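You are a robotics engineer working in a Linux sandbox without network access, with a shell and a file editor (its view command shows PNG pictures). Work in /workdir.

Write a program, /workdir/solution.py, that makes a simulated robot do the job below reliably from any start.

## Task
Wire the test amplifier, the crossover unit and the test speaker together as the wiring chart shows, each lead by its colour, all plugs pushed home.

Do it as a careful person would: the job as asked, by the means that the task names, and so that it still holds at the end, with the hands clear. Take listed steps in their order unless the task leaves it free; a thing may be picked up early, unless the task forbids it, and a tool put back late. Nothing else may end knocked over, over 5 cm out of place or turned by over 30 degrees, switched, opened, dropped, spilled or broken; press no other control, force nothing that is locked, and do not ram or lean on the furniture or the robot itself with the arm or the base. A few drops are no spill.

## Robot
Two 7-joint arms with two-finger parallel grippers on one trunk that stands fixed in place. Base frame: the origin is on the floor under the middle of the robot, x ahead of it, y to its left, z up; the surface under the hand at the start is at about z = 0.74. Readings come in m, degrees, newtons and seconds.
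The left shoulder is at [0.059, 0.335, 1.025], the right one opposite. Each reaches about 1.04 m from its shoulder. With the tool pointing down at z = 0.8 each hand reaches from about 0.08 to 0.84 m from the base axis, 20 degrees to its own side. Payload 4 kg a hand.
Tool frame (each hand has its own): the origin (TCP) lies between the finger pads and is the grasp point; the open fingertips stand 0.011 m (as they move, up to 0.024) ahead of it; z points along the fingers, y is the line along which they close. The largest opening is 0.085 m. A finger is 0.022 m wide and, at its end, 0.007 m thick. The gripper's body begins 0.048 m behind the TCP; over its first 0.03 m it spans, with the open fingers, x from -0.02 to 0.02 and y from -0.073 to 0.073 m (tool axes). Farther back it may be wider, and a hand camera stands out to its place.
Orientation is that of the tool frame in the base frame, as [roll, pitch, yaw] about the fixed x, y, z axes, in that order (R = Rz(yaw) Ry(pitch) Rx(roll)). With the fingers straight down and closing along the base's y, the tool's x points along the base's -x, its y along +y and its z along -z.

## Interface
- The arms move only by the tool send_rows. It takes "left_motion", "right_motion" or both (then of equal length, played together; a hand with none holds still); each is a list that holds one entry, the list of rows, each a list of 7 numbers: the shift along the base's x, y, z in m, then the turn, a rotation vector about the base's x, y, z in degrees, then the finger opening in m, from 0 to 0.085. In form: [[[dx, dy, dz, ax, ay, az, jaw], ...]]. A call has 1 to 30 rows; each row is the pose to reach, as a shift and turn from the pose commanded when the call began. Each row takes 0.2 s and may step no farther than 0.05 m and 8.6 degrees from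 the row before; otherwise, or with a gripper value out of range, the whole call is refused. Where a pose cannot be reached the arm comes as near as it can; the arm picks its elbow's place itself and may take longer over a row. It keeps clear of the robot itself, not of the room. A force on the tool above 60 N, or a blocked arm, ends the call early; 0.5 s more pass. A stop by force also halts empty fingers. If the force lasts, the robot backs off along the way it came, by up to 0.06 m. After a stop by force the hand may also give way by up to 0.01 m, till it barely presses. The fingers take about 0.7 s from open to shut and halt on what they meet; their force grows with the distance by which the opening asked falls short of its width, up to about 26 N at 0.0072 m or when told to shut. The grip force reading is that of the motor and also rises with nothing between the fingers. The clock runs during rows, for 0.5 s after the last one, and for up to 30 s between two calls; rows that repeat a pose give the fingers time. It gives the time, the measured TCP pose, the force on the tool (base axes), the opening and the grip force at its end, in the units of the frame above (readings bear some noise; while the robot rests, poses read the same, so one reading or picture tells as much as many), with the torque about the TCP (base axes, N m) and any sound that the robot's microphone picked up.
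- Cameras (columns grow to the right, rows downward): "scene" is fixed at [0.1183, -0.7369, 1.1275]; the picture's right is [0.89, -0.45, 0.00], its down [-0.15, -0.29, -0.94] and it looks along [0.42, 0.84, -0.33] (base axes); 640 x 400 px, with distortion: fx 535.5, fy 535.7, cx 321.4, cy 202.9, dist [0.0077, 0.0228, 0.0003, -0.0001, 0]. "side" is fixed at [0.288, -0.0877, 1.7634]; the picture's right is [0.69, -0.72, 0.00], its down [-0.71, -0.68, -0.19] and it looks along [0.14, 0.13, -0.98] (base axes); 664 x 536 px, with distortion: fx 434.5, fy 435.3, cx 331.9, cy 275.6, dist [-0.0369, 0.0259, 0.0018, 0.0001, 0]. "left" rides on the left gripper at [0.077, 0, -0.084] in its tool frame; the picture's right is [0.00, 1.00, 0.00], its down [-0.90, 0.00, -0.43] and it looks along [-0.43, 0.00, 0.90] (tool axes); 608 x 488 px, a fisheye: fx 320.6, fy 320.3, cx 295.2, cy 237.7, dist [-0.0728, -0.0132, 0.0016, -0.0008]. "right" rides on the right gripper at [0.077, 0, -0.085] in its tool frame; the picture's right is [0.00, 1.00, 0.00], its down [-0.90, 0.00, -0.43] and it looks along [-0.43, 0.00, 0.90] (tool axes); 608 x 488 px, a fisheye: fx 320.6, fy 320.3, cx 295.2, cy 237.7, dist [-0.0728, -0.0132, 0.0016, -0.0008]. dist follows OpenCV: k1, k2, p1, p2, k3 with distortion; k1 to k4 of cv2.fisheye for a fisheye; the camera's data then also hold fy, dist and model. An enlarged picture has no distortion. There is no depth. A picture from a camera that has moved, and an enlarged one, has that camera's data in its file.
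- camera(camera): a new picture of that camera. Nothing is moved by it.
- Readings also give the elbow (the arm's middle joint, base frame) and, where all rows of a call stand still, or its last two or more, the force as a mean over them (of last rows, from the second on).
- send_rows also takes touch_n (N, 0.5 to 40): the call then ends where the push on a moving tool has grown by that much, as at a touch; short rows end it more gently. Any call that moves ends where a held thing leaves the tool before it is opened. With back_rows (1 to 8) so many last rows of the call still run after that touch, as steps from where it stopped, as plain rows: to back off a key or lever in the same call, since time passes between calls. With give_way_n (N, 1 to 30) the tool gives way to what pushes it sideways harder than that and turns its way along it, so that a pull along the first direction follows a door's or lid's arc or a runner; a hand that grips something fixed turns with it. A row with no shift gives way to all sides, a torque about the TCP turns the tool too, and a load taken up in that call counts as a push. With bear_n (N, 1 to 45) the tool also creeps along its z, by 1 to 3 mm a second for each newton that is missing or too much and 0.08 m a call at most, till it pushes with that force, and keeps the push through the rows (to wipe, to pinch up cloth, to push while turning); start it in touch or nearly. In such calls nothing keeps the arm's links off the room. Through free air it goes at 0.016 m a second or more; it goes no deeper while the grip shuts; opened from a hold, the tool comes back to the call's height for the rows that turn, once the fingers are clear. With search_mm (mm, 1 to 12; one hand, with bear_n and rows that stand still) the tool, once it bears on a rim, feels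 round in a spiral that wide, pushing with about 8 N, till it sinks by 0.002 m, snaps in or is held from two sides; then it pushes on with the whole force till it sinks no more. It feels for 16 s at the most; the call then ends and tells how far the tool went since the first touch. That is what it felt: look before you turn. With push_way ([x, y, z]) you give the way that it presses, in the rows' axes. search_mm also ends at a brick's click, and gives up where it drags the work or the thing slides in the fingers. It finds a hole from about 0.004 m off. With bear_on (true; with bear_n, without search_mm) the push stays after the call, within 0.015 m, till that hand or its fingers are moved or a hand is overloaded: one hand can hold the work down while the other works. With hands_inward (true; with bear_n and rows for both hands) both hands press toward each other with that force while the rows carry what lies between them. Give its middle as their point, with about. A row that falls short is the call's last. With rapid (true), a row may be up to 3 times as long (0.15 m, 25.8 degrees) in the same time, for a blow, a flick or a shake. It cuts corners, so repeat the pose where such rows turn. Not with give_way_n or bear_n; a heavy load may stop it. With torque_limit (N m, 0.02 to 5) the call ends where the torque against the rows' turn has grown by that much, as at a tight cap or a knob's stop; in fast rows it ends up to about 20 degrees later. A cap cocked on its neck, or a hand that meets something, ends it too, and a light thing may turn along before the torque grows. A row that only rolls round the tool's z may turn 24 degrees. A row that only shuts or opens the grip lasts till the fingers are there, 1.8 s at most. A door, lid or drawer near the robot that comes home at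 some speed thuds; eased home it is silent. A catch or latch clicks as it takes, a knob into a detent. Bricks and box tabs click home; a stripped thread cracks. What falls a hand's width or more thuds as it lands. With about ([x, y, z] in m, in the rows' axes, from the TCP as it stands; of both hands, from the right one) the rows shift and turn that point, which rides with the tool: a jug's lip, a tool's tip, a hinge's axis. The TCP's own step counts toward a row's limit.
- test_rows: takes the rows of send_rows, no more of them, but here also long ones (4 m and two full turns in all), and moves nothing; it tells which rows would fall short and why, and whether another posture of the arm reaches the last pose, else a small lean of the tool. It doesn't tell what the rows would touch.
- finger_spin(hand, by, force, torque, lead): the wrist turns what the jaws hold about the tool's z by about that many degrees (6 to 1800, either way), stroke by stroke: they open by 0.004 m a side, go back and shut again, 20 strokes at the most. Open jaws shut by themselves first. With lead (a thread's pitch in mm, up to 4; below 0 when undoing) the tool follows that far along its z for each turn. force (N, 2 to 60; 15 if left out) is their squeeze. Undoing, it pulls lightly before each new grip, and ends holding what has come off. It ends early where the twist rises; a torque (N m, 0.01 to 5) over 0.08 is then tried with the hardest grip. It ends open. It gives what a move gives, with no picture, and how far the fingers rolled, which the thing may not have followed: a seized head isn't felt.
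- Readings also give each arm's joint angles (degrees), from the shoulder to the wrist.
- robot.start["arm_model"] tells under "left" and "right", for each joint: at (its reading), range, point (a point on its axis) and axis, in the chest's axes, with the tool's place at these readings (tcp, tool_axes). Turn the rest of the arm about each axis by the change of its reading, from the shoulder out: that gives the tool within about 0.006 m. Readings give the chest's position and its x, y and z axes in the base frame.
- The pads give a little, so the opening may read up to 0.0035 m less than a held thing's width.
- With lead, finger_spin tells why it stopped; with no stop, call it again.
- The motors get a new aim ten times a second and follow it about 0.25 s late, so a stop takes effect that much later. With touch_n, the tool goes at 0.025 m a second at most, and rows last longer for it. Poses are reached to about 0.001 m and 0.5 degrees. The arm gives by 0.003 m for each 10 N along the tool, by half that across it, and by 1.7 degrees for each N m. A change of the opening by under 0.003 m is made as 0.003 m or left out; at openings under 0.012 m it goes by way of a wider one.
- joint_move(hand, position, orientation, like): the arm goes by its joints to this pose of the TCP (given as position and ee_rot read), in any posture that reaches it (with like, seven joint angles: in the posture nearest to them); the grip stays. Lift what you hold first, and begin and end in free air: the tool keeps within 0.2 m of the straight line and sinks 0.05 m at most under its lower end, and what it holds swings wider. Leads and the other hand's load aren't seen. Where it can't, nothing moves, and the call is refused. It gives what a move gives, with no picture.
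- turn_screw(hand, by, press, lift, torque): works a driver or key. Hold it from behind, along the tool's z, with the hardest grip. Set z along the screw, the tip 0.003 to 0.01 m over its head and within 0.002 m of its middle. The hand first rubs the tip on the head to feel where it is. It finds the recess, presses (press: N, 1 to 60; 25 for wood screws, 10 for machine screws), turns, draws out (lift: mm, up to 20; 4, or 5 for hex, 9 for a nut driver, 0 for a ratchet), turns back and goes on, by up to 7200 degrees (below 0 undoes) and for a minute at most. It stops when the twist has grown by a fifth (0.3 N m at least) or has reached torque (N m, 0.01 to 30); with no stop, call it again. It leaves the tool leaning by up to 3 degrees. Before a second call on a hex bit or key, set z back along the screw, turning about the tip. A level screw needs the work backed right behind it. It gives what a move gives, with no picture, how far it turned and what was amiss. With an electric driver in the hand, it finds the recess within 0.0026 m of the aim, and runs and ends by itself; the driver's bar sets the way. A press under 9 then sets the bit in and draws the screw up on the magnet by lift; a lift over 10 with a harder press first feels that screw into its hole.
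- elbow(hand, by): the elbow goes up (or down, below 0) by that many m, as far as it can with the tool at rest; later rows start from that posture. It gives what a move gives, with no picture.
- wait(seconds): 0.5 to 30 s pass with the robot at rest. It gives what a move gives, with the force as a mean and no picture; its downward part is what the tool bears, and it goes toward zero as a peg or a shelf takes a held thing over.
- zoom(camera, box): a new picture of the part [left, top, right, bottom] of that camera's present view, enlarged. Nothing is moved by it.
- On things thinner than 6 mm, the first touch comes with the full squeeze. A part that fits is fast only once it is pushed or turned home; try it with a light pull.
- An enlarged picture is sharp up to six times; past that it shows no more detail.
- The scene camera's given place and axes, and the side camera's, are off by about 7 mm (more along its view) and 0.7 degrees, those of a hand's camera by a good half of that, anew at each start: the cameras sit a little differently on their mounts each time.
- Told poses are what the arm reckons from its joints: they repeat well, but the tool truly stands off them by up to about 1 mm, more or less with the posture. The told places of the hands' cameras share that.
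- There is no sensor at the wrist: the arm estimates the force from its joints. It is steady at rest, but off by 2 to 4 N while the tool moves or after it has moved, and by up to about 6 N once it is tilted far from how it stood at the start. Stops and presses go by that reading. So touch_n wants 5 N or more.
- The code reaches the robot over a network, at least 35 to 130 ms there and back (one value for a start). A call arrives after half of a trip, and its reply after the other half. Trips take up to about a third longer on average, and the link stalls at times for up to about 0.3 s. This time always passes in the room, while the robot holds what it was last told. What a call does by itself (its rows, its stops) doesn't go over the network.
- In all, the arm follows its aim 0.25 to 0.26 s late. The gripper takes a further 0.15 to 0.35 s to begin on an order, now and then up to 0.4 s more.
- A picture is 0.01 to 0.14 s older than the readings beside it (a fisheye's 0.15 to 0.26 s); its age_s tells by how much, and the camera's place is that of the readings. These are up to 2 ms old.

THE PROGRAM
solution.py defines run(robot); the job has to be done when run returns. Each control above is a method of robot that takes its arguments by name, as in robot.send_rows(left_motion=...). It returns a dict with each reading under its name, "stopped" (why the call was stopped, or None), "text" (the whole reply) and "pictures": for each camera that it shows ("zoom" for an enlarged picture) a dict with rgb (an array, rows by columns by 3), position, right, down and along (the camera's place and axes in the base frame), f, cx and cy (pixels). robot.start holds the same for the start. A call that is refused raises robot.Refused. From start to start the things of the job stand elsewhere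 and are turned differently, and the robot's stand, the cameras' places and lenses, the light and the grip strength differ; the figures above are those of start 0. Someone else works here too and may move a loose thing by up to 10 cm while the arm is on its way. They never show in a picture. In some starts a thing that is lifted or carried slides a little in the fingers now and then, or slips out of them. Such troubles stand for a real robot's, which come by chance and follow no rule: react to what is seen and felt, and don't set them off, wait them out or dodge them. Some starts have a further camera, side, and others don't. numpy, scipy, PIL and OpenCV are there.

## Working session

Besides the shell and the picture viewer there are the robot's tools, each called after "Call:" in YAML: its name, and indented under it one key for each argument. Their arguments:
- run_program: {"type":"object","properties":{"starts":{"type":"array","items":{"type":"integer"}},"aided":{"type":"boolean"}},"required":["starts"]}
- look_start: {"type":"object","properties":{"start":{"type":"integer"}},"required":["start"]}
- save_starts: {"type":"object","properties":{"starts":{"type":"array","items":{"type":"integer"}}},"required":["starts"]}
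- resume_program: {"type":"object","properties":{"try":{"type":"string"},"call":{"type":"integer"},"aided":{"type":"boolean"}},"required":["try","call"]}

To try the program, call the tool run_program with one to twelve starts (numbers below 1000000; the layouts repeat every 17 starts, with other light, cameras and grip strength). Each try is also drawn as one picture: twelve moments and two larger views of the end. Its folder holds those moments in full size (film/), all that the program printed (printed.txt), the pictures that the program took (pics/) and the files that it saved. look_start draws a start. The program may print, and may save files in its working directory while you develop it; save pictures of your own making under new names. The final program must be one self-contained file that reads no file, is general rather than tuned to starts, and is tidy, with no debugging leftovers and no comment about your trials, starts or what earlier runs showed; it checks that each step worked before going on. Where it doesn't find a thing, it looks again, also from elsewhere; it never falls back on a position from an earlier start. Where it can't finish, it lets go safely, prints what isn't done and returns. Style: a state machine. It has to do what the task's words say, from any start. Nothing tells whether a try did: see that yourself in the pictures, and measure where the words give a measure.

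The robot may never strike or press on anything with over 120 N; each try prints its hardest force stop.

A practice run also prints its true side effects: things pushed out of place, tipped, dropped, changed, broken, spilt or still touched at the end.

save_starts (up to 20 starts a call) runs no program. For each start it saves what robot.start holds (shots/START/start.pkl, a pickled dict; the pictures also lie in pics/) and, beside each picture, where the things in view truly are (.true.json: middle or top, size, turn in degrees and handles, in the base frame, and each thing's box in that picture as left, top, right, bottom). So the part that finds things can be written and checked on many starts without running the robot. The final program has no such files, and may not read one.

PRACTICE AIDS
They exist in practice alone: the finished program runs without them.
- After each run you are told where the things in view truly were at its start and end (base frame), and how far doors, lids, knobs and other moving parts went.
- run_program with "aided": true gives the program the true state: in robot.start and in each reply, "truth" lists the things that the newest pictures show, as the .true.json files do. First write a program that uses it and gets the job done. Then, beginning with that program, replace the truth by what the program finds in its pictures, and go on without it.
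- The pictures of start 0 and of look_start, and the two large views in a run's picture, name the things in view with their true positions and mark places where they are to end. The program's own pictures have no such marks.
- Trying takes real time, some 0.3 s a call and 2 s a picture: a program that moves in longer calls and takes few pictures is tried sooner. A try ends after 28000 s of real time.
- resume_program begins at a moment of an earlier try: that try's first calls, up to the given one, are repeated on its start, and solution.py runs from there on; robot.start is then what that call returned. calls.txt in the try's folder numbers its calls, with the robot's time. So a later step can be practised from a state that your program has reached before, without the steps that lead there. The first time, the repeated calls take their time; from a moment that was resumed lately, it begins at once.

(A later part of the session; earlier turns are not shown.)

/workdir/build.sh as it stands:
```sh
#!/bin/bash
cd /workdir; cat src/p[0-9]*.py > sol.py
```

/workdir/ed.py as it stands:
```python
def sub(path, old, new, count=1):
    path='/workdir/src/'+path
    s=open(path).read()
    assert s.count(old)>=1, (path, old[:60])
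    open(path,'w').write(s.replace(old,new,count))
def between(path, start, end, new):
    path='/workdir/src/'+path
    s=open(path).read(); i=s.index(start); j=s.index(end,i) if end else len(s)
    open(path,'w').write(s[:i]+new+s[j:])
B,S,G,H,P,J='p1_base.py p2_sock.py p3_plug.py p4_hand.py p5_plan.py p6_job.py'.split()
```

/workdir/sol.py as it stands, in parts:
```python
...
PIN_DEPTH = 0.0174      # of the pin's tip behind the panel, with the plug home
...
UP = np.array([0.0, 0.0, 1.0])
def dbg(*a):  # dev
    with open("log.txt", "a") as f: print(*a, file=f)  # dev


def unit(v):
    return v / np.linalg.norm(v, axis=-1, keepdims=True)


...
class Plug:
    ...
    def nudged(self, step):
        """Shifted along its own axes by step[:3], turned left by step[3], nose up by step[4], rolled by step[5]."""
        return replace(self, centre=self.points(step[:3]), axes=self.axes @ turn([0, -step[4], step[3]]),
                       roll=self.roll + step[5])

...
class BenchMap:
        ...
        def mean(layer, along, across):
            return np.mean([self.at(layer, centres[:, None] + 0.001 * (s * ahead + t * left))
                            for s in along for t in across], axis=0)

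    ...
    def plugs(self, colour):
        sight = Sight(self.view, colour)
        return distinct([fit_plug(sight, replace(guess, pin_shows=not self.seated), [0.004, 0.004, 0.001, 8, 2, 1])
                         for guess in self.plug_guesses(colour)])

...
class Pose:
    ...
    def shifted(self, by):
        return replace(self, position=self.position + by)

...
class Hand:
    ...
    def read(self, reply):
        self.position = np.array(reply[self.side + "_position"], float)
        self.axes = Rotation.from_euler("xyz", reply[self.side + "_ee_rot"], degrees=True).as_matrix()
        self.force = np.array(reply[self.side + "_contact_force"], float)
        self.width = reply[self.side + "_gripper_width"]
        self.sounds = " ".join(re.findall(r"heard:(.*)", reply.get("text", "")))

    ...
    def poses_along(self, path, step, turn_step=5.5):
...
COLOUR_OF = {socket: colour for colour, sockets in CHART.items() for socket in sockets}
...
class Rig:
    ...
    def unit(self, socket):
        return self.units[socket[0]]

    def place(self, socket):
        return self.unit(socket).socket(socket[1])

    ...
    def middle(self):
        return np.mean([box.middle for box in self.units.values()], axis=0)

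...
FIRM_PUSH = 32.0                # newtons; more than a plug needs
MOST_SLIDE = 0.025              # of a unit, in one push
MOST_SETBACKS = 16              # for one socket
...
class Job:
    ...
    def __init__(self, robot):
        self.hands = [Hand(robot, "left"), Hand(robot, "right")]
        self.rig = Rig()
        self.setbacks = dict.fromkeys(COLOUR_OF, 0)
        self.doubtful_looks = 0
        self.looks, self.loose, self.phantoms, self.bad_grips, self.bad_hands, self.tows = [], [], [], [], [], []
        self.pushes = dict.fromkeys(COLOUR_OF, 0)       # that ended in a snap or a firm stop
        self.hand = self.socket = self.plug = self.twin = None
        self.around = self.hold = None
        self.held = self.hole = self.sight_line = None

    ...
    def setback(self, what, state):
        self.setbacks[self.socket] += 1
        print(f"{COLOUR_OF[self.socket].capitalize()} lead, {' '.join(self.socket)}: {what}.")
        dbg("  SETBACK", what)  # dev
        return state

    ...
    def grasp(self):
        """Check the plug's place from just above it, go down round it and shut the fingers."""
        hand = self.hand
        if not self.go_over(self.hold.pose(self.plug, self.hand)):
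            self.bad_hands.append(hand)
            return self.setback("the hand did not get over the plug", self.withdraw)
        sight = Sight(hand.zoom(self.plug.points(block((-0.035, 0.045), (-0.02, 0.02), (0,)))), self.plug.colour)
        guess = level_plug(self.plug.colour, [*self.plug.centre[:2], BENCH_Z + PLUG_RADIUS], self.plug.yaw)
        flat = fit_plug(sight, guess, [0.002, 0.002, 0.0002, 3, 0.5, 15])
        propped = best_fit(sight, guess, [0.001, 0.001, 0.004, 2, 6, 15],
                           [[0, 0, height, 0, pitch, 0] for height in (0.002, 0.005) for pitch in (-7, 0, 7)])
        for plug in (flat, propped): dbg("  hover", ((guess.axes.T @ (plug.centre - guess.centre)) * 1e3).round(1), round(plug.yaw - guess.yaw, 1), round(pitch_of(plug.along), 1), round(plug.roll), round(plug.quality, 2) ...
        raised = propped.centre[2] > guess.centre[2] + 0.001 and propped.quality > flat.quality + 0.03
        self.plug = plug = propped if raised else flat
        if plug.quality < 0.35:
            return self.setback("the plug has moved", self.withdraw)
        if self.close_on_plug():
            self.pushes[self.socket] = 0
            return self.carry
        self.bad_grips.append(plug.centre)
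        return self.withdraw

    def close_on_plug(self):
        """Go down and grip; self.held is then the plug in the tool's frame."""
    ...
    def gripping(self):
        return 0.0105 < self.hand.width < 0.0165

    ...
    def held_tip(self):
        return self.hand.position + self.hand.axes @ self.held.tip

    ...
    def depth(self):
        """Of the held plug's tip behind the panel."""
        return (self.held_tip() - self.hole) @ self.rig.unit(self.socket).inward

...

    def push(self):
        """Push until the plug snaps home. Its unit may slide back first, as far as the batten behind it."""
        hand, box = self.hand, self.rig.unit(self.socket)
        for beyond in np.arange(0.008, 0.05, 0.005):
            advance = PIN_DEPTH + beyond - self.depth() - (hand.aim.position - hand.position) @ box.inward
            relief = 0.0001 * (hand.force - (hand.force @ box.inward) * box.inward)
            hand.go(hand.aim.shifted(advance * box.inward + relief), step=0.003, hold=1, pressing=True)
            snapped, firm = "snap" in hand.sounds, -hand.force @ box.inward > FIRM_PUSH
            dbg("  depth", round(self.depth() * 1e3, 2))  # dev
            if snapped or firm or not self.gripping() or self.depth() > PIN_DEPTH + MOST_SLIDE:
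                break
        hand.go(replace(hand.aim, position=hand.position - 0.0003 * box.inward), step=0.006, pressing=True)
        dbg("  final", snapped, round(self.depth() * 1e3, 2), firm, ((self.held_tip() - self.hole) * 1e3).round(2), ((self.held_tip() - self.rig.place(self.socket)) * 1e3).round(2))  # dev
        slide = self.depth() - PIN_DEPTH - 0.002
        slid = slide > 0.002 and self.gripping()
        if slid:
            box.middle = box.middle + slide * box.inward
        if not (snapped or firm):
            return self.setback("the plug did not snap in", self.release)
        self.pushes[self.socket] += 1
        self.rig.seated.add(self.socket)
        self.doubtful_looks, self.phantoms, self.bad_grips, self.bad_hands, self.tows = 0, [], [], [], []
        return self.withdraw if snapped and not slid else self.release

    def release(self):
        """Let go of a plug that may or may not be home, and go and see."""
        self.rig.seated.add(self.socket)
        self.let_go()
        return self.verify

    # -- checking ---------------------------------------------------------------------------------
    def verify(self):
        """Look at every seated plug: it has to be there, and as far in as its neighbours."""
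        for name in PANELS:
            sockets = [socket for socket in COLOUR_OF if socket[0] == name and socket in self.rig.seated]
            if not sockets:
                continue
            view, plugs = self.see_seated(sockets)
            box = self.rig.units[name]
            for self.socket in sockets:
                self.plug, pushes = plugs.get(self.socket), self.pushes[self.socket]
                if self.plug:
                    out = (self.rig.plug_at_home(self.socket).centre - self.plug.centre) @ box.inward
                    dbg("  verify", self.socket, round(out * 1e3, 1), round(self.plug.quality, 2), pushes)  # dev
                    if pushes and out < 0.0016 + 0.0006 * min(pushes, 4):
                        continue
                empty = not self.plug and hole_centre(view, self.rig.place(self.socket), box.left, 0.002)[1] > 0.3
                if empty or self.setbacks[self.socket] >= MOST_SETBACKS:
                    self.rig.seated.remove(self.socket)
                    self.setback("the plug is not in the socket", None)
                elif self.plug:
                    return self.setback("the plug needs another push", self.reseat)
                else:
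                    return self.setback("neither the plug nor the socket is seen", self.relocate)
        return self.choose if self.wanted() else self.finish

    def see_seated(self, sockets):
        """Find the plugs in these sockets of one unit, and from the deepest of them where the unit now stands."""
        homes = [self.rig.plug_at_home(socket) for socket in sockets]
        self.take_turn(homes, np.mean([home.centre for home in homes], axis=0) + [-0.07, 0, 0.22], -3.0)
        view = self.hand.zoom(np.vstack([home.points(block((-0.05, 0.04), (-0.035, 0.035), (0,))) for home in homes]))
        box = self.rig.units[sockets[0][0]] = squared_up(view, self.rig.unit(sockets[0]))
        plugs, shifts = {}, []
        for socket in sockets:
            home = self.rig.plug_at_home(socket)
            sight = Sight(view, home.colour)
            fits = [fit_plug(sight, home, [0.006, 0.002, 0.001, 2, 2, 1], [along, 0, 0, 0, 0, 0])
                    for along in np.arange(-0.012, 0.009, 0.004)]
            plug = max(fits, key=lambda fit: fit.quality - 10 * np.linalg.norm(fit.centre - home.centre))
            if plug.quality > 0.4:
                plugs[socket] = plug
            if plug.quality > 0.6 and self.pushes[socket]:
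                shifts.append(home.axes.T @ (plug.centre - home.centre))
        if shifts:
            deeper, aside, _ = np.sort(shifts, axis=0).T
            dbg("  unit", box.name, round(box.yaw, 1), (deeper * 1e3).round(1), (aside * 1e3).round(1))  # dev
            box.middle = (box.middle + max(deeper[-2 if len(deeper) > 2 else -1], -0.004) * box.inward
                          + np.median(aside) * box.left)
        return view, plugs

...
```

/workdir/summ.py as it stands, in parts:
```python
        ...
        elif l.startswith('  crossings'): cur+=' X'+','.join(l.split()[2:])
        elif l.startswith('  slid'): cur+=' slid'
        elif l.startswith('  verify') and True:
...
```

View /workdir/runs/020_start79/film.png

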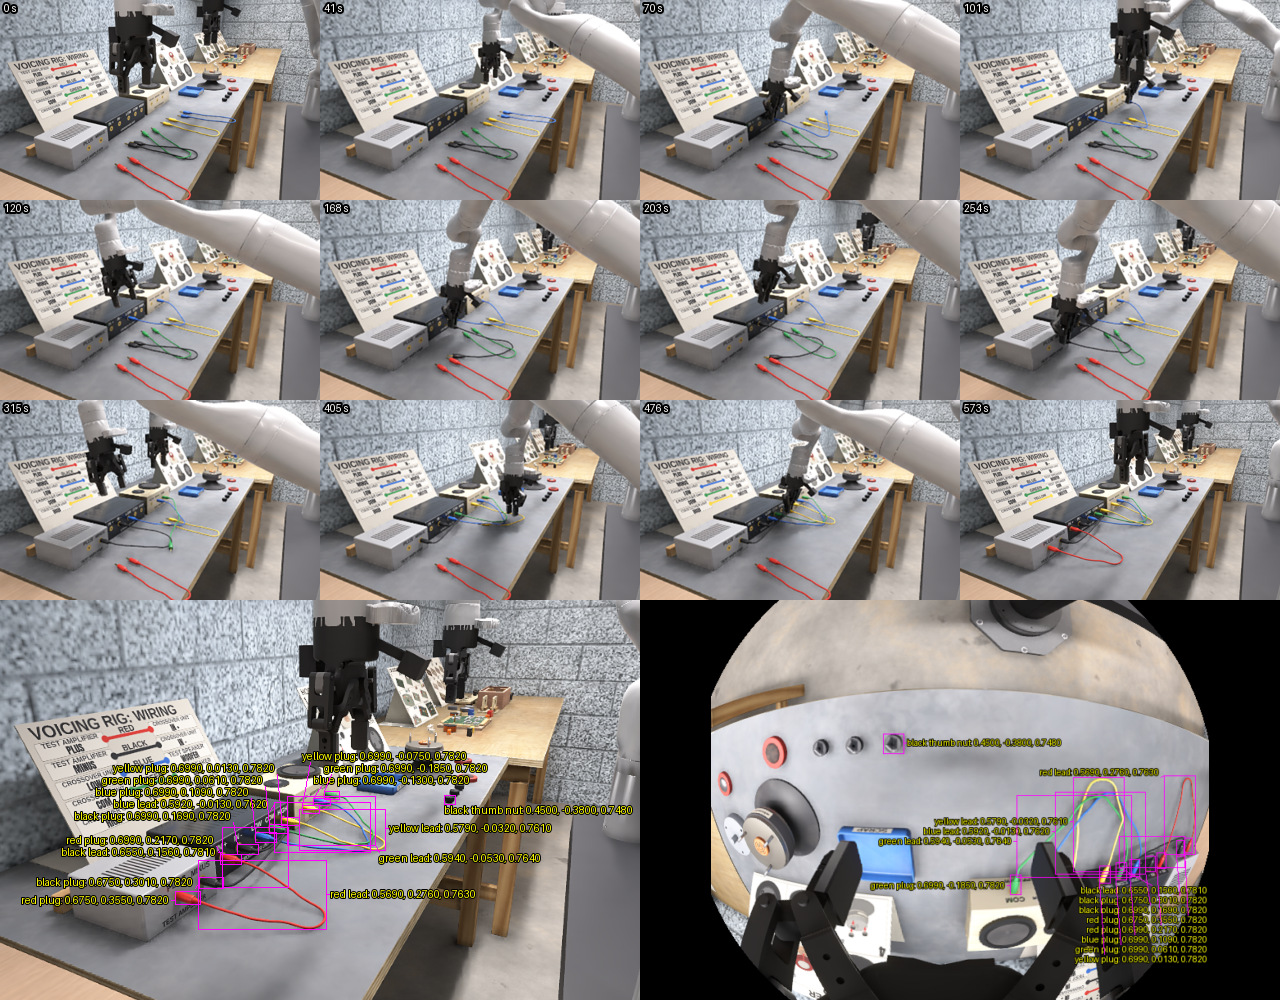

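```bash
cd /workdir && awk "/STATE take_aim \('crossover', 'IN-'\)/{f=1} f{print; n++} n>52{exit}" runs/020_start79/log.txt | cut -c1-150 | grep -v "go right"; cat runs/019_*/log.txt runs/020_*/log.txt | grep "  verify" | awk '{print $(NF-2)}' | sort -n | uniq -c | tr '\n' ' '
```

```text
STATE take_aim ('crossover', 'IN-')
  held [ 0.22  1.88 -0.24] -2.0 0.4 -1 0.79
  hole [0.   1.02 0.63] 0.67
STATE enter ('crossover', 'IN-')
   go left [0.6705 0.1685 0.8066] 9.8 1.9 0.0 err [0.2 0.1 0.6] F [ 0.5 -0.4 -1.4] w 0.014 t 169.7  
  miss [ 0.    0.04 -0.66]
   go left [0.6705 0.1685 0.8063] 9.8 1.9 0.0 err [0.1 0.3 1.1] F [ 0.5 -0.5 -1.4] w 0.014 t 170.7  
  miss [-0.   -0.16 -0.86]
   go left [0.6705 0.1684 0.8059] 9.8 1.9 0.0 err [0.1 0.3 0.1] F [ 0.6 -0.8 -1. ] w 0.014 t 171.6  
   go left [0.6825 0.1684 0.8059] 9.8 1.9 0.0 err [-2.3 -0.   0.3] F [-4.9  0.2  0.1] w 0.014 t 173.8  
  depth 6.58
STATE push ('crossover', 'IN-')
   go left [0.699  0.1684 0.8059] 9.8 1.9 0.0 err [-10.5  -0.5  -1.3] F [-20.3   1.6   1.8] w 0.014 t 175.7  
  depth 14.28
   go left [0.7046 0.1686 0.8061] 9.8 1.9 0.0 err [-12.1  -0.4  -2. ] F [-23.3   2.1   2.6] w 0.014 t 176.8  
  depth 18.19
   go left [0.7097 0.1688 0.8063] 9.8 1.9 0.0 err [-13.   -0.7  -2.5] F [-24.9   1.8   2.4] w 0.0136 t 178.0  
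  depth 22.26
   go left [0.7148 0.169  0.8066] 9.8 1.9 0.0 err [-17.7  -0.8  -2.6] F [-32.7   2.    5. ] w 0.0136 t 179.1  
  depth 22.4
   go left [0.6968 0.1682 0.804 ] 9.8 1.9 0.0 err [-0.6  0.1 -0.6] F [-1.5 -2.2 -3. ] w 0.014 t 180.5  
  final False 22.51 True [22.51 -0.55 -3.47] [23.04  0.47 -3.15]
STATE release ('crossover', 'IN-')
   go left [0.6968 0.1682 0.804 ] 9.8 1.9 0.024 err [-0.8  3.  -1. ] F [-4.4  0.7 -2.2] w 0.0236 t 181.6  
   go left [0.6942 0.1681 0.89  ] 9.8 1.9 0.024 err [ 0.1 -0.5  1. ] F [-0.6 -1.5 -1.4] w 0.024 t 185.6  
STATE verify ('crossover', 'IN-')
   go left [0.7083 0.1388 0.9196] 2.0 0.0 0.085 err [-0.  -0.4  0.3] F [ 0.4 -2.6 -1.6] w 0.0848 t 187.0  
  unit crossover -0.2 [-6.2 -1.5] [-0.1  0.5]
  verify ('crossover', 'IN-') 4.6 0.88 1
  SETBACK the plug needs another push
STATE reseat ('crossover', 'IN-')
   go left [0.6826 0.17   0.8409] 15.3 0.5 0.026 err [-0.6  0.2  0.6] F [-0.4 -1.6  0.5] w 0.0264 t 189.5  
   go left [0.6826 0.17   0.8259] 15.3 0.5 0.026 err [0.  0.2 0.6] F [ 0.4 -1.9 -0.4] w 0.0264 t 190.3  
   go left [0.6826 0.17   0.8009] 15.3 0.5 0.026 err [0.  0.1 0.4] F [-0.5 -2.5 -0.7] w 0.0264 t 192.0  
   go left [0.6826 0.17   0.8009] 15.3 0.5 0.0 err [-0.5 -1.2  0.5] F [-1.4 -4.5 -0.5] w 0.014 t 193.2  
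STATE push ('crossover', 'IN-')
   go left [0.6947 0.1695 0.8008] 15.3 0.5 0.0 err [-7.5 -0.8  1. ] F [-15.7  -2.1   2.9] w 0.014 t 194.9   snap
  depth 17.61
   go left [0.6869 0.1687 0.8018] 15.3 0.5 0.0 err [ 0.2 -0.1 -0.1] F [-0.1 -3.5 -3.1] w 0.014 t 196.6  
  final True 17.65 False [17.65 -0.93 -0.65] [17.65 -0.93 -0.65]
STATE withdraw ('crossover', 'IN-')
   go left [0.6869 0.1687 0.8018] 15.3 0.5 0.024 err [ 0.2 -0.1  0.6] F [-0.8 -2.5 -1. ] w 0.024 t 198.5  
   go left [0.6829 0.1687 0.89  ] 15.3 0.5 0.024 err [0.1 0.4 1.3] F [ 0.8 -1.3 -1.6] w 0.024 t 202.6  
STATE choose ('crossover', 'IN-')
   go left [0.6455 0.2711 0.95  ] -15.0 0.0 0.085 err [-0.1  0.   0.3] F [ 0.1 -2.6 -1.7] w 0.0848 t 205.4  
  order ('green', 'yellow', 'red') 0.0
  move 2.03 red [0.571 0.355 0.747] -14 0.96 ('amplifier', 'PLUS')
  move 2.0 red [0.559 0.311 0.747] -9 0.96 ('crossover', 'IN+')
  move -0.2 black [0.57  0.291 0.747] 29 0.96 ('amplifier', 'MINUS')
  move 0.548 green [0.61  0.147 0.747] -29 0.99 ('crossover', 'COM')
  move 0.0 green [0.597 0.101 0.747] -27 0.99 ('speaker', 'COM')
      1 -3.8       1 -0.6       2 -0.5       5 -0.4       8 -0.3      15 -0.2       8 -0.1      34 -0.0      59 0.0      35 0.1      30 0.2      13 0.3       3 0.4       6 0.5       5 0.7       2 0.8       2 1.1       1 1.8       1 3.1       1 4.6 
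```

```bash
cd /workdir && cat > pushstat.py <<'EOF'
import re,glob,sys,numpy as np
R=[]
for f in sum([glob.glob(a+'/log.txt') for a in sys.argv[1:]],[]):
    L=open(f).read().split('\n'); prev=''
    for i,l in enumerate(L):
        if l.startswith('STATE push') and prev.startswith('STATE enter'):
            gos=[]
            for m in L[i+1:]:
                if m.startswith('  final'): fin=m; break
                if m.startswith('   go'): gos.append(m)
            v=lambda m:[np.array(a.split(),float) for a in re.findall(r'\[([^\]]*)\]',m)[:3]]
            p,e,F=v(gos[0]); tilt=float(gos[0].split(']')[1].split()[0])
            tip=np.array(re.findall(r'\[([^\]]*)\]',fin)[0].split(),float)
            R.append([p[0],abs(p[1]),gos[0].split()[1]=='left',tilt,len(gos)-1,*e,*F,*tip])
        if l.startswith('STATE'): prev=l
R=np.array(R,float); np.set_printoptions(precision=2,suppress=True,linewidth=170)
print('x |y| left tilt steps ex ey ez Fx Fy Fz tipx tipy tipz'); print(len(R))
for name,m in [('all',R[:,0]>0),('1step',R[:,4]==1),('2step',R[:,4]==2),('3+',R[:,4]>2),('HI',R[:,3]<12),('LO',R[:,3]>=12),('near',R[:,0]<0.61),('far',R[:,0]>0.67),('left',R[:,2]==1),('right',R[:,2]==0)]:
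    if m.sum(): print('%6s %3d'%(name,m.sum()),R[m].mean(0),'sd',R[m].std(0)[[7,10,11,13]])
EOF
python3 pushstat.py 'runs/01[6-9]_*' 'runs/020_*'
```

```text
x |y| left tilt steps ex ey ez Fx Fy Fz tipx tipy tipz
430
   all 430 [  0.63   0.15   0.5   13.78   1.07  -6.77   0.    -0.78 -13.68  -0.03   3.09  18.76  -0.15  -1.01] sd [0.54 1.75 1.17 0.52]
 1step 405 [  0.63   0.16   0.51  13.87   1.    -6.57   0.    -0.77 -13.38  -0.03   3.02  18.65  -0.14  -0.97] sd [0.53 1.71 0.72 0.48]
 2step  22 [  0.62   0.12   0.41  12.75   2.    -9.95   0.04  -1.03 -18.13  -0.31   4.41  19.57  -0.16  -1.52] sd [0.75 2.08 0.88 0.61]
    3+   3 [  0.65   0.17   0.67   9.77   4.   -10.4   -0.13  -1.2  -20.8    2.23   2.93  28.26  -2.48  -2.63] sd [0.29 1.4  4.9  0.66]
    HI  50 [  0.64   0.16   0.62   9.36   1.32  -7.23   0.04  -1.46 -13.71   0.78   2.2   19.32  -0.38  -1.72] sd [0.61 1.56 2.64 0.58]
    LO 380 [  0.63   0.15   0.49  14.37   1.04  -6.71  -0.    -0.69 -13.67  -0.14   3.21  18.69  -0.12  -0.92] sd [0.46 1.74 0.77 0.43]
  near 180 [  0.59   0.15   0.47  14.03   1.05  -6.66  -0.03  -0.71 -13.27   0.1    2.85  18.79  -0.01  -0.99] sd [0.49 1.8  0.78 0.44]
   far  66 [  0.69   0.15   0.56  13.45   1.06  -6.88  -0.01  -0.75 -14.71   0.11   3.59  18.5   -0.25  -0.99] sd [0.55 1.32 0.83 0.55]
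  left 216 [  0.63   0.15   1.    13.64   1.07  -6.72  -0.28  -0.77 -13.65   1.59   3.14  18.8   -0.06  -1.  ] sd [0.56 1.83 1.37 0.59]
 right 214 [  0.62   0.15   0.    13.93   1.07  -6.81   0.29  -0.79 -13.7   -1.67   3.05  18.73  -0.25  -1.02] sd [0.53 1.67 0.93 0.44]
```

```bash
cd /workdir && cat > /tmp/e5.py <<'EOF'
from ed import *
between(J, "    def push(self):", "    def release(self):", '''    def push(self):
        """Push the plug home; unless that goes just as it should, go and see."""
        return self.withdraw if self.push_home() else self.release

    def push_home(self):
        """True if the plug snaps in with its unit in place. A unit may slide back, as far as the batten behind it."""
        hand, box = self.hand, self.rig.unit(self.socket)
        relief = SAG * UP
        for beyond in np.arange(0.008, 0.05, 0.005):
            advance = PIN_DEPTH + beyond - self.depth() - (hand.aim.position - hand.position) @ box.inward
            hand.go(hand.aim.shifted(advance * box.inward + relief), step=0.003, hold=1, pressing=True)
            snapped, firm = "snap" in hand.sounds, -hand.force @ box.inward > FIRM_PUSH
            dbg("  depth", round(self.depth() * 1e3, 2))  # dev
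            if snapped or firm or not self.gripping() or self.depth() > PIN_DEPTH + MOST_SLIDE:
                break
            relief = 0.0001 * (hand.force - (hand.force @ box.inward) * box.inward)
        hand.go(replace(hand.aim, position=hand.position - 0.0003 * box.inward), step=0.006, pressing=True)
        dbg("  final", snapped, round(self.depth() * 1e3, 2), firm, ((self.held_tip() - self.hole) * 1e3).round(2), ((self.held_tip() - self.rig.place(self.socket)) * 1e3).round(2))  # dev
        slide = self.depth() - PIN_DEPTH - 0.002
        slid = slide > 0.002 and self.gripping()
        if slid:
            box.middle = box.middle + slide * box.inward
        if not (snapped or firm):
            return self.setback("the plug did not snap in", False)
        self.assurance[self.socket] += 1.0 if snapped else 0.5
        self.rig.seated.add(self.socket)
        self.doubtful_looks, self.phantoms, self.bad_grips, self.bad_hands, self.tows = 0, [], [], [], []
        return snapped and not slid

''')
sub(J, '''        self.pushes = dict.fromkeys(COLOUR_OF, 0)       # that ended in a snap or a firm stop
''', '''        self.assurance = dict.fromkeys(COLOUR_OF, 0.0)      # 1 for each snap, half for a firm push without one
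''')
sub(J, "self.pushes[self.socket] = 0", "self.assurance[self.socket] = 0.0")
sub(J, "self.plug, pushes = plugs.get(self.socket), self.pushes[self.socket]", "self.plug, assurance = plugs.get(self.socket), self.assurance[self.socket]")
sub(J, "round(self.plug.quality, 2), pushes)", "round(self.plug.quality, 2), assurance)")
sub(J, "if pushes and out < 0.0016 + 0.0006 * min(pushes, 4):", "if assurance >= 1 and out < 0.0015 + 0.0007 * assurance:")
sub(J, "if plug.quality > 0.6 and self.pushes[socket]:", "if plug.quality > 0.6 and self.assurance[socket] >= 1:")
sub(J, '''self.close_on_plug():
            return self.push
        return self.release''', '''self.close_on_plug():
            self.push_home()
        return self.release''')
sub(J, '''MOST_SLIDE = ''', '''SAG = 0.0012                    # of the hand, as it pushes
MOST_SLIDE = ''')
EOF
python3 /tmp/e5.py && ./build.sh && cat > slip_tail.py <<'EOF'

import random
class Job(Job):
    rnd = None
    def carry(self):
        self.rnd = self.rnd or random.Random(int(self.rig.middle()[0] * 1e7))
        r, hand = self.rnd.random(), self.hand
        if r < 0.25:
            real = hand.go
            def go(*path, **options):
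                del hand.go
                poses = hand.poses_along(path, 0.02)
                k = self.rnd.randrange(4, len(poses))
                if real(*poses[:k], **options):
                    dbg("  FAKE drop", k, len(poses))
                    real(replace(hand.aim, opening=0.03), pressing=True); real(replace(hand.aim, opening=0.0), pressing=True)
                return False
            hand.go = go
        elif r < 0.5:
            step = [self.rnd.uniform(-0.007, 0.007), 0, self.rnd.uniform(-0.002, 0.002), 0, self.rnd.uniform(-12, 12), 0]
            dbg("  FAKE slide", np.round(step, 4))
            self.held = self.held.nudged(np.array(step))
        return super().carry()
EOF
cat sol.py slip_tail.py > solution.py; python3 -c "import solution"; sed -i "s/        elif l.startswith('  slid'): cur+=' slid'/        elif l.startswith('  slid'): cur+=' slid'\n        elif l.startswith('  FAKE'): cur+=' '+l.split()[1].upper()/" summ.py
```

```text
(no output)
```

Call:
run_program:
  starts: [68,73,74,77,80,81,82,79]

```text
start 68: the program ran to its end; ended at 503 s after 285 calls; force stops 0; side effects: none; picture: runs/021_start68/film.png
truly, at the start (base frame, m): black lead middle [0.408, 0.124, 0.743]; black plug middle [0.528, 0.165, 0.747], turned -83.0 degrees; black plug middle [0.535, 0.117, 0.747], turned -83.0 degrees; red lead middle [0.433, 0.249, 0.743]; red plug middle [0.543, 0.313, 0.747], turned -71.0 degrees; red plug middle [0.559, 0.268, 0.747], turned -71.0 degrees; blue lead middle [0.357, -0.217, 0.743]; blue plug middle [0.482, -0.235, 0.747], turned -109.0 degrees; blue plug middle [0.467, -0.28, 0.747], turned -109.0 degrees; green lead middle [0.438, 0.03, 0.743]; green plug middle [0.561, 0.061,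 0.747], turned -87.0 degrees; green plug middle [0.563, 0.013, 0.747], turned -87.0 degrees; yellow lead middle [0.329, -0.056, 0.743]; yellow plug middle [0.455, -0.045, 0.747], turned -96.0 degrees; yellow plug middle [0.45, -0.093, 0.747], turned -96.0 degrees; test amplifier middle [0.685, 0.245, 0.777], turned -90.0 degrees
truly, at the end (base frame, m): black lead middle [0.48, 0.135, 0.762]; black plug middle [0.599, 0.203, 0.782], turned -90.0 degrees; black plug middle [0.599, 0.069, 0.782], turned -90.0 degrees; red lead middle [0.48, 0.185, 0.762]; red plug middle [0.599, 0.257, 0.782], turned -90.0 degrees; red plug middle [0.599, 0.117, 0.782], turned -90.0 degrees; blue lead middle [0.492, -0.11, 0.765]; blue plug middle [0.599, 0.009, 0.782], turned -90.0 degrees; blue plug middle [0.599, -0.23, 0.782], turned -90.0 degrees; green lead middle [0.493, -0.162, 0.766]; green plug middle [0.599, -0.039, 0.782], turned -90.0 degrees; green plug middle [0.599, -0.285, 0.782], turned -90.0 degrees; yellow lead middle [0.478, -0.136, 0.759]; yellow plug middle [0.599, -0.087, 0.782], turned -90.0 degrees; yellow plug middle [0.599, -0.175, 0.782], turned -90.0 degrees; black thumb nut middle [0.35, -0.48, 0.748], turned 90.0 degrees
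Yellow lead, speaker TWEETER: the plug slipped out of the fingers.
Blue lead, speaker WOOFER: the plug slipped out of the fingers.
Green lead, speaker COM: the plug has to be drawn into the open.
Green lead, speaker COM: the plug slipped out of the fingers.
All ten plugs are home.

start 73: the program ran to its end; ended at 551 s after 306 calls; force stops 0; side effects: none; picture: runs/021_start73/film.png
truly, at the start (base frame, m): black lead middle [0.416, 0.001, 0.744]; black plug middle [0.531, 0.071, 0.747], turned -68.0 degrees; black plug middle [0.533, 0.019, 0.747], turned -65.0 degrees; red lead middle [0.37, 0.221, 0.743]; red plug middle [0.497, 0.217, 0.747], turned -103.0 degrees; red plug middle [0.487, 0.17, 0.747], turned -103.0 degrees; blue lead middle [0.425, -0.439, 0.743]; blue plug middle [0.537, -0.381, 0.747], turned -74.0 degrees; blue plug middle [0.551, -0.427, 0.747], turned -74.0 degrees; green lead middle [0.386, -0.067, 0.744]; green plug middle [0.496, -0.03, 0.747], turned -88.0 degrees; green plug middle [0.521, -0.07, 0.747], turned -85.0 degrees; yellow lead middle [0.43, -0.177, 0.743]; yellow plug middle [0.548, -0.132, 0.747], turned -81.0 degrees; yellow plug middle [0.556, -0.18, 0.747], turned -81.0 degrees; test speaker middle [0.679, -0.35, 0.786], turned -93.0 degrees
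truly, at the end (base frame, m): black lead middle [0.472, 0.024, 0.761]; black plug middle [0.583, 0.098, 0.782], turned -85.0 degrees; black plug middle [0.599, -0.031, 0.782], turned -90.0 degrees; red lead middle [0.47, 0.073, 0.763]; red plug middle [0.578, 0.152, 0.782], turned -85.0 degrees; red plug middle [0.599, 0.017, 0.782], turned -90.0 degrees; blue lead middle [0.489, -0.206, 0.761]; blue plug middle [0.599, -0.091, 0.782], turned -90.0 degrees; blue plug middle [0.594, -0.326, 0.782], turned -93.0 degrees; green lead middle [0.488, -0.257, 0.766]; green plug middle [0.599, -0.139, 0.782], turned -89.0 degrees; green plug middle [0.591, -0.381, 0.782], turned -93.0 degrees; yellow lead middle [0.476, -0.229, 0.761]; yellow plug middle [0.599, -0.187, 0.782], turned -90.0 degrees; yellow plug middle [0.596, -0.272, 0.782], turned -93.0 degrees; spike box middle [0.415, 0.46, 0.748], turned -6.0 degrees
Yellow lead, crossover HIGH: the plug slipped out of the fingers.
Yellow lead, crossover HIGH: the plug slipped out of the fingers.
Black lead, amplifier MINUS: the plug slipped out of the fingers.
Green lead, crossover COM: the plug slipped out of the fingers.
Red lead, crossover IN+: the plug slipped out of the fingers.
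All ten plugs are home.

start 74: the program ran to its end; ended at 483 s after 285 calls; force stops 0; side effects: none; picture: runs/021_start74/film.png
truly, at the start (base frame, m): black lead middle [0.412, 0.129, 0.743]; black plug middle [0.537, 0.149, 0.747], turned -92.0 degrees; black plug middle [0.535, 0.101, 0.747], turned -92.0 degrees; red lead middle [0.395, 0.258, 0.743]; red plug middle [0.508, 0.316, 0.747], turned -74.0 degrees; red plug middle [0.521, 0.269, 0.747], turned -74.0 degrees; blue lead middle [0.333, -0.26, 0.743]; blue plug middle [0.451, -0.212, 0.747], turned -79.0 degrees; blue plug middle [0.46, -0.259, 0.747], turned -79.0 degrees; green lead middle [0.382, 0.021, 0.743]; green plug middle [0.507, -0.001, 0.747], turned -111.0 degrees; green plug middle [0.489, -0.046, 0.747], turned -111.0 degrees; yellow lead middle [0.388, -0.11, 0.743]; yellow plug middle [0.515, -0.106, 0.747], turned -99.0 degrees; yellow plug middle [0.507, -0.153, 0.747], turned -99.0 degrees; test speaker middle [0.685, -0.25, 0.786], turned -90.0 degrees
truly, at the end (base frame, m): black lead middle [0.472, 0.137, 0.761]; black plug middle [0.589, 0.208, 0.782], turned -91.0 degrees; black plug middle [0.591, 0.066, 0.782], turned -87.0 degrees; red lead middle [0.471, 0.186, 0.762]; red plug middle [0.59, 0.262, 0.782], turned -91.0 degrees; red plug middle [0.589, 0.114, 0.782], turned -87.0 degrees; blue lead middle [0.488, -0.115, 0.765]; blue plug middle [0.594, 0.006, 0.782], turned -87.0 degrees; blue plug middle [0.599, -0.23, 0.782], turned -90.0 degrees; green lead middle [0.491, -0.165, 0.765]; green plug middle [0.596, -0.042, 0.782], turned -87.0 degrees; green plug middle [0.599, -0.285, 0.782], turned -90.0 degrees; yellow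 lead middle [0.477, -0.137, 0.76]; yellow plug middle [0.598, -0.09, 0.782], turned -87.0 degrees; yellow plug middle [0.599, -0.175, 0.782], turned -90.0 degrees; black thumb nut middle [0.35, -0.48, 0.748], turned 90.0 degrees
Green lead, speaker COM: the plug slipped out of the fingers.
Black lead, crossover IN-: the plug slipped out of the fingers.
Blue lead, crossover LOW: the plug did not snap in.
Blue lead, crossover LOW: the plug needs another push.
All ten plugs are home.

start 77: the program ran to its end; ended at 643 s after 370 calls; force stops 0; side effects: none; picture: runs/021_start77/film.png
truly, at the start (base frame, m): black lead middle [0.36, 0.167, 0.743]; black plug middle [0.486, 0.154, 0.747], turned -107.0 degrees; black plug middle [0.472, 0.108, 0.747], turned -107.0 degrees; red lead middle [0.416, 0.343, 0.743]; red plug middle [0.538, 0.311, 0.747], turned -116.0 degrees; red plug middle [0.518, 0.267, 0.747], turned -116.0 degrees; blue lead middle [0.429, -0.34, 0.743]; blue plug middle [0.535, -0.27, 0.747], turned -68.0 degrees; blue plug middle [0.553, -0.314, 0.747], turned -68.0 degrees; green lead middle [0.364, 0.038, 0.743]; green plug middle [0.493, 0.039, 0.747], turned -97.0 degrees; green plug middle [0.48, 0.002, 0.747], turned -97.0 degrees; yellow lead middle [0.38, -0.046, 0.743]; yellow plug middle [0.493, -0.096, 0.747], turned -123.0 degrees; yellow plug middle [0.47, -0.138, 0.747], turned -129.0 degrees; test speaker middle [0.685, -0.25, 0.786], turned -90.0 degrees
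truly, at the end (base frame, m): black lead middle [0.48, 0.137, 0.761]; black plug middle [0.598, 0.203, 0.782], turned -90.0 degrees; black plug middle [0.599, 0.069, 0.782], turned -90.0 degrees; red lead middle [0.48, 0.186, 0.762]; red plug middle [0.598, 0.257, 0.782], turned -90.0 degrees; red plug middle [0.599, 0.117, 0.782], turned -90.0 degrees; blue lead middle [0.492, -0.109, 0.765]; blue plug middle [0.599, 0.009, 0.782], turned -90.0 degrees; blue plug middle [0.599, -0.229, 0.782], turned -90.0 degrees; green lead middle [0.496, -0.158, 0.766]; green plug middle [0.599, -0.039, 0.782], turned -90.0 degrees; green plug middle [0.599, -0.284, 0.782], turned -90.0 degrees; yellow lead middle [0.478, -0.131, 0.759]; yellow plug middle [0.599, -0.087, 0.782], turned -90.0 degrees; yellow plug middle [0.599, -0.174, 0.782], turned -90.0 degrees; black thumb nut middle [0.35, -0.48, 0.748], turned 90.0 degrees
Blue lead, crossover LOW: the plug slipped out of the fingers.
Blue lead, crossover LOW: the plug slipped out of the fingers.
Blue lead, crossover LOW: the plug slipped out of the fingers.
Black lead, crossover IN-: the plug slipped out of the fingers.
Red lead, amplifier PLUS: the plug slipped out of the fingers.
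Green lead, crossover COM: the plug slipped out of the fingers.
Green lead, crossover COM: the plug slipped out of the fingers.
Blue lead, speaker WOOFER: the plug has to be drawn into the open.
Blue lead, speaker WOOFER: the plug slipped out of the fingers.
All ten plugs are home.

start 80: the program ran to its end; ended at 1136 s after 662 calls; force stops 0; side effects: vr red lead a on the floor; vr red lead b on the floor; picture: runs/021_start80/film.png
truly, at the start (base frame, m): black lead middle [0.493, 0.234, 0.745]; black plug middle [0.61, 0.247, 0.748], turned 104.0 degrees; black plug middle [0.612, 0.196, 0.747], turned 69.0 degrees; red lead middle [0.529, 0.407, 0.743]; red plug middle [0.655, 0.394, 0.747], turned -107.0 degrees; red plug middle [0.641, 0.348, 0.747], turned -107.0 degrees; blue lead middle [0.498, -0.195, 0.743]; blue plug middle [0.62, -0.184, 0.747], turned -100.0 degrees; blue plug middle [0.624, -0.232, 0.747], turned -95.0 degrees; green lead middle [0.483, 0.136, 0.743]; green plug middle [0.607, 0.117, 0.747], turned -110.0 degrees; green plug middle [0.593, 0.072, 0.747], turned -107.0 degrees; yellow lead middle [0.499, -0.091, 0.745]; yellow plug middle [0.617, -0.074, 0.748], turned 104.0 degrees; yellow plug middle [0.62, -0.119, 0.747], turned 74.0 degrees; test speaker middle [0.784, -0.2, 0.786], turned -89.0 degrees
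truly, at the end (base frame, m): black lead middle [0.533, 0.093, 0.753]; black plug middle [0.426, 0.22, 0.747], turned 32.0 degrees; black plug middle [0.698, 0.123, 0.782], turned -91.0 degrees; red lead middle [0.261, -0.199, 0.003]; red plug middle [0.361, -0.072, 0.007], turned -31.0 degrees; red plug middle [0.366, -0.316, 0.007], turned -121.0 degrees; blue lead middle [0.592, -0.059, 0.763]; blue plug middle [0.696, 0.063, 0.782], turned -91.0 degrees; blue plug middle [0.699, -0.179, 0.782], turned -90.0 degrees; green lead middle [0.593, -0.109, 0.76]; green plug middle [0.695, 0.015, 0.782], turned -91.0 degrees; green plug middle [0.699, -0.234, 0.782], turned -90.0 degrees; yellow lead middle [0.588, -0.071, 0.758]; yellow plug middle [0.693, -0.033, 0.782], turned 89.0 degrees; yellow plug middle [0.699, -0.124, 0.782], turned 90.0 degrees; black thumb nut middle [0.45, -0.43, 0.748], turned 90.0 degrees
ers.
Blue lead, crossover LOW: there is no room for the fingers.
Red lead, amplifier PLUS: the hole is not seen.
Red lead, amplifier PLUS: the plug slipped out of the fingers.
Blue lead, crossover LOW: there is no room for the fingers.
Blue lead, crossover LOW: there is no room for the fingers.
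Yellow lead, speaker TWEETER: the plug is not where it was seen.
Blue lead, crossover LOW: there is no room for the fingers.
Blue lead, crossover LOW: there is no room for the fingers.
Blue lead, speaker WOOFER: there is no room for the fingers.
Blue lead, speaker WOOFER: there is no room for the fingers.
Blue lead, speaker WOOFER: there is no room for the fingers.
Black lead, amplifier MINUS: the plug did not snap in.
Black lead, amplifier MINUS: neither the plug nor the socket is seen.
Black lead, crossover IN-: the plug has to be drawn into the open.
Black lead, crossover IN-: the plug has to be drawn into the open.
Black lead, crossover IN-: the plug did not snap in.
Black lead, crossover IN-: the plug needs another push.
Black lead, crossover IN-: the plug needs another push.
Black lead, amplifier MINUS: neither the plug nor the socket is seen.
Blue lead, crossover LOW: the plug has to be drawn into the open.
Blue lead, crossover LOW: the plug has to be drawn into the open.
Blue lead, crossover LOW: the plug slipped out of the fingers.
Blue lead, crossover LOW: the plug is not in the socket.
Black lead, amplifier MINUS: the plug needs another push.
Black lead, amplifier MINUS: the plug needs another push.
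Blue lead, crossover LOW: the plug has to be drawn into the open.
Blue lead, crossover LOW: the plug has to be drawn into the open.
Blue lead, crossover LOW: the plug slipped out of the fingers.
Blue lead, crossover LOW: the plug has to be drawn into the open.
Red lead, amplifier PLUS: the plug is not where it was seen.
Red lead, amplifier PLUS: the plug is not found.
Red lead, crossover IN+: the plug is not found.
Red lead, amplifier PLUS: the plug is not where it was seen.
Red lead, amplifier PLUS: the plug is not found.
Red lead, crossover IN+: the plug is not found.
Red lead, amplifier PLUS: the plug is not found.
Red lead, crossover IN+: the plug is not found.
Red lead, amplifier PLUS: the plug is not found.
Red lead, crossover IN+: the plug is not found.
Red lead, crossover IN+: the plug is not found.
Red lead, crossover IN+: the plug is not found.
Not done: the red plug is not home in amplifier PLUS.
Not done: the red plug is not home in crossover IN+.

start 81: the program ran to its end; ended at 490 s after 276 calls; force stops 0; side effects: none; picture: runs/021_start81/film.png
truly, at the start (base frame, m): black lead middle [0.36, 0.164, 0.743]; black plug middle [0.482, 0.196, 0.747], turned -87.0 degrees; black plug middle [0.485, 0.148, 0.747], turned -87.0 degrees; red lead middle [0.303, 0.26, 0.743]; red plug middle [0.423, 0.301, 0.747], turned -82.0 degrees; red plug middle [0.43, 0.254, 0.747], turned -82.0 degrees; blue lead middle [0.294, -0.224, 0.743]; blue plug middle [0.42, -0.231, 0.747], turned -104.0 degrees; blue plug middle [0.409, -0.278, 0.747], turned -104.0 degrees; green lead middle [0.336, 0.005, 0.743]; green plug middle [0.447, 0.067, 0.747], turned -72.0 degrees; green plug middle [0.462, 0.021, 0.747], turned -72.0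 degrees; yellow lead middle [0.36, -0.146, 0.743]; yellow plug middle [0.473, -0.088, 0.747], turned -74.0 degrees; yellow plug middle [0.486, -0.134, 0.747], turned -74.0 degrees; test speaker middle [0.62, -0.257, 0.786], turned -87.0 degrees
truly, at the end (base frame, m): black lead middle [0.423, 0.132, 0.762]; black plug middle [0.547, 0.2, 0.782], turned -85.0 degrees; black plug middle [0.537, 0.064, 0.782], turned -90.0 degrees; red lead middle [0.42, 0.18, 0.762]; red plug middle [0.542, 0.254, 0.782], turned -85.0 degrees; red plug middle [0.537, 0.112, 0.782], turned -90.0 degrees; blue lead middle [0.438, -0.127, 0.766]; blue plug middle [0.537, 0.004, 0.782], turned -90.0 degrees; blue plug middle [0.544, -0.237, 0.782], turned -88.0 degrees; green lead middle [0.437, -0.166, 0.764]; green plug middle [0.538, -0.044, 0.782], turned -90.0 degrees; green plug middle [0.546, -0.292, 0.782], turned -88.0 degrees; yellow lead middle [0.42, -0.146, 0.758]; yellow plug middle [0.538, -0.092, 0.782], turned -90.0 degrees; yellow plug middle [0.542, -0.182, 0.782], turned -88.0 degrees; test speaker middle [0.631, -0.253, 0.786], turned -88.0 degrees
Yellow lead, crossover HIGH: the plug slipped out of the fingers.
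Green lead, speaker COM: the plug needs another push.
Red lead, amplifier PLUS: the plug slipped out of the fingers.
All ten plugs are home.

start 82: the program ran to its end; ended at 545 s after 298 calls; force stops 0; side effects: none; picture: runs/021_start82/film.png
truly, at the start (base frame, m): black lead middle [0.528, 0.09, 0.743]; black plug middle [0.653, 0.11, 0.747], turned -92.0 degrees; black plug middle [0.651, 0.062, 0.747], turned -92.0 degrees; red lead middle [0.421, 0.146, 0.743]; red plug middle [0.534, 0.204, 0.747], turned -74.0 degrees; red plug middle [0.547, 0.158, 0.747], turned -74.0 degrees; blue lead middle [0.456, -0.291, 0.743]; blue plug middle [0.582, -0.292, 0.747], turned -101.0 degrees; blue plug middle [0.573, -0.339, 0.747], turned -101.0 degrees; green lead middle [0.488, -0.129, 0.743]; green plug middle [0.588, -0.048, 0.747], turned -63.0 degrees; green plug middle [0.608, -0.093, 0.747], turned -62.0 degrees; yellow lead middle [0.472, -0.21, 0.743]; yellow plug middle [0.587, -0.168, 0.747], turned -79.0 degrees; yellow plug middle [0.6, -0.202, 0.747], turned -79.0 degrees; test amplifier middle [0.785, 0.195, 0.777], turned -90.0 degrees
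truly, at the end (base frame, m): black lead middle [0.58, 0.086, 0.761]; black plug middle [0.699, 0.152, 0.782], turned -90.0 degrees; black plug middle [0.699, 0.018, 0.782], turned -90.0 degrees; red lead middle [0.58, 0.135, 0.762]; red plug middle [0.699, 0.206, 0.782], turned -89.0 degrees; red plug middle [0.699, 0.066, 0.782], turned -90.0 degrees; blue lead middle [0.594, -0.168, 0.767]; blue plug middle [0.699, -0.042, 0.782], turned -90.0 degrees; blue plug middle [0.699, -0.294, 0.782], turned -90.0 degrees; green lead middle [0.596, -0.219, 0.765]; green plug middle [0.699, -0.09, 0.782], turned -90.0 degrees; green plug middle [0.699, -0.348, 0.782], turned -90.0 degrees; yellow lead middle [0.579, -0.19, 0.759]; yellow plug middle [0.699, -0.138, 0.782], turned -90.0 degrees; yellow plug middle [0.699, -0.239, 0.782], turned -90.0 degrees; spike box middle [0.515, 0.51, 0.748], turned -6.0 degrees
Green lead, speaker COM: the plug slipped out of the fingers.
Green lead, speaker COM: the plug needs another push.
Green lead, speaker COM: neither the plug nor the socket is seen.
Green lead, crossover COM: the plug slipped out of the fingers.
Blue lead, crossover LOW: the plug has to be drawn into the open.
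All ten plugs are home.

start 79: the program ran to its end; ended at 594 s after 326 calls; force stops 0; side effects: none; picture: runs/021_start79/film.png
truly, at the start (base frame, m): black lead middle [0.49, 0.206, 0.746]; black plug middle [0.617, 0.231, 0.747], turned -86.0 degrees; black plug middle [0.608, 0.212, 0.747], turned -79.0 degrees; red lead middle [0.447, 0.361, 0.743]; red plug middle [0.574, 0.353, 0.747], turned -104.0 degrees; red plug middle [0.562, 0.307, 0.747], turned -104.0 degrees; blue lead middle [0.438, -0.127, 0.743]; blue plug middle [0.556, -0.081, 0.747], turned -80.0 degrees; blue plug middle [0.565, -0.128, 0.747], turned -80.0 degrees; green lead middle [0.502, 0.177, 0.744]; green plug middle [0.622, 0.138, 0.747], turned -120.0 degrees; green plug middle [0.601, 0.098, 0.747], turned -119.0 degrees; yellow lead middle [0.465, 0.008, 0.743]; yellow plug middle [0.59, 0.024, 0.747], turned -93.0 degrees; yellow plug middle [0.587, -0.024, 0.747], turned -93.0 degrees; test amplifier middle [0.762, 0.343, 0.777], turned -90.0 degrees
truly, at the end (base frame, m): black lead middle [0.655, 0.155, 0.781]; black plug middle [0.679, 0.297, 0.782], turned -87.0 degrees; black plug middle [0.699, 0.169, 0.782], turned -89.0 degrees; red lead middle [0.57, 0.275, 0.763]; red plug middle [0.678, 0.352, 0.782], turned -88.0 degrees; red plug middle [0.699, 0.217, 0.782], turned -90.0 degrees; blue lead middle [0.591, -0.013, 0.765]; blue plug middle [0.699, 0.109, 0.782], turned -90.0 degrees; blue plug middle [0.698, -0.13, 0.782], turned -90.0 degrees; green lead middle [0.593, -0.055, 0.766]; green plug middle [0.699, 0.061, 0.782], turned -90.0 degrees; green plug middle [0.699, -0.185, 0.782], turned -90.0 degrees; yellow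 lead middle [0.578, -0.033, 0.76]; yellow plug middle [0.699, 0.013, 0.782], turned -90.0 degrees; yellow plug middle [0.699, -0.075, 0.782], turned -90.0 degrees; black thumb nut middle [0.45, -0.38, 0.748], turned 90.0 degrees
Black lead, crossover IN-: the plug has to be drawn into the open.
Blue lead, speaker WOOFER: the plug slipped out of the fingers.
Black lead, crossover IN-: the plug slipped out of the fingers.
Red lead, crossover IN+: the plug slipped out of the fingers.
Black lead, crossover IN-: the plug slipped out of the fingers.
All ten plugs are home.
```

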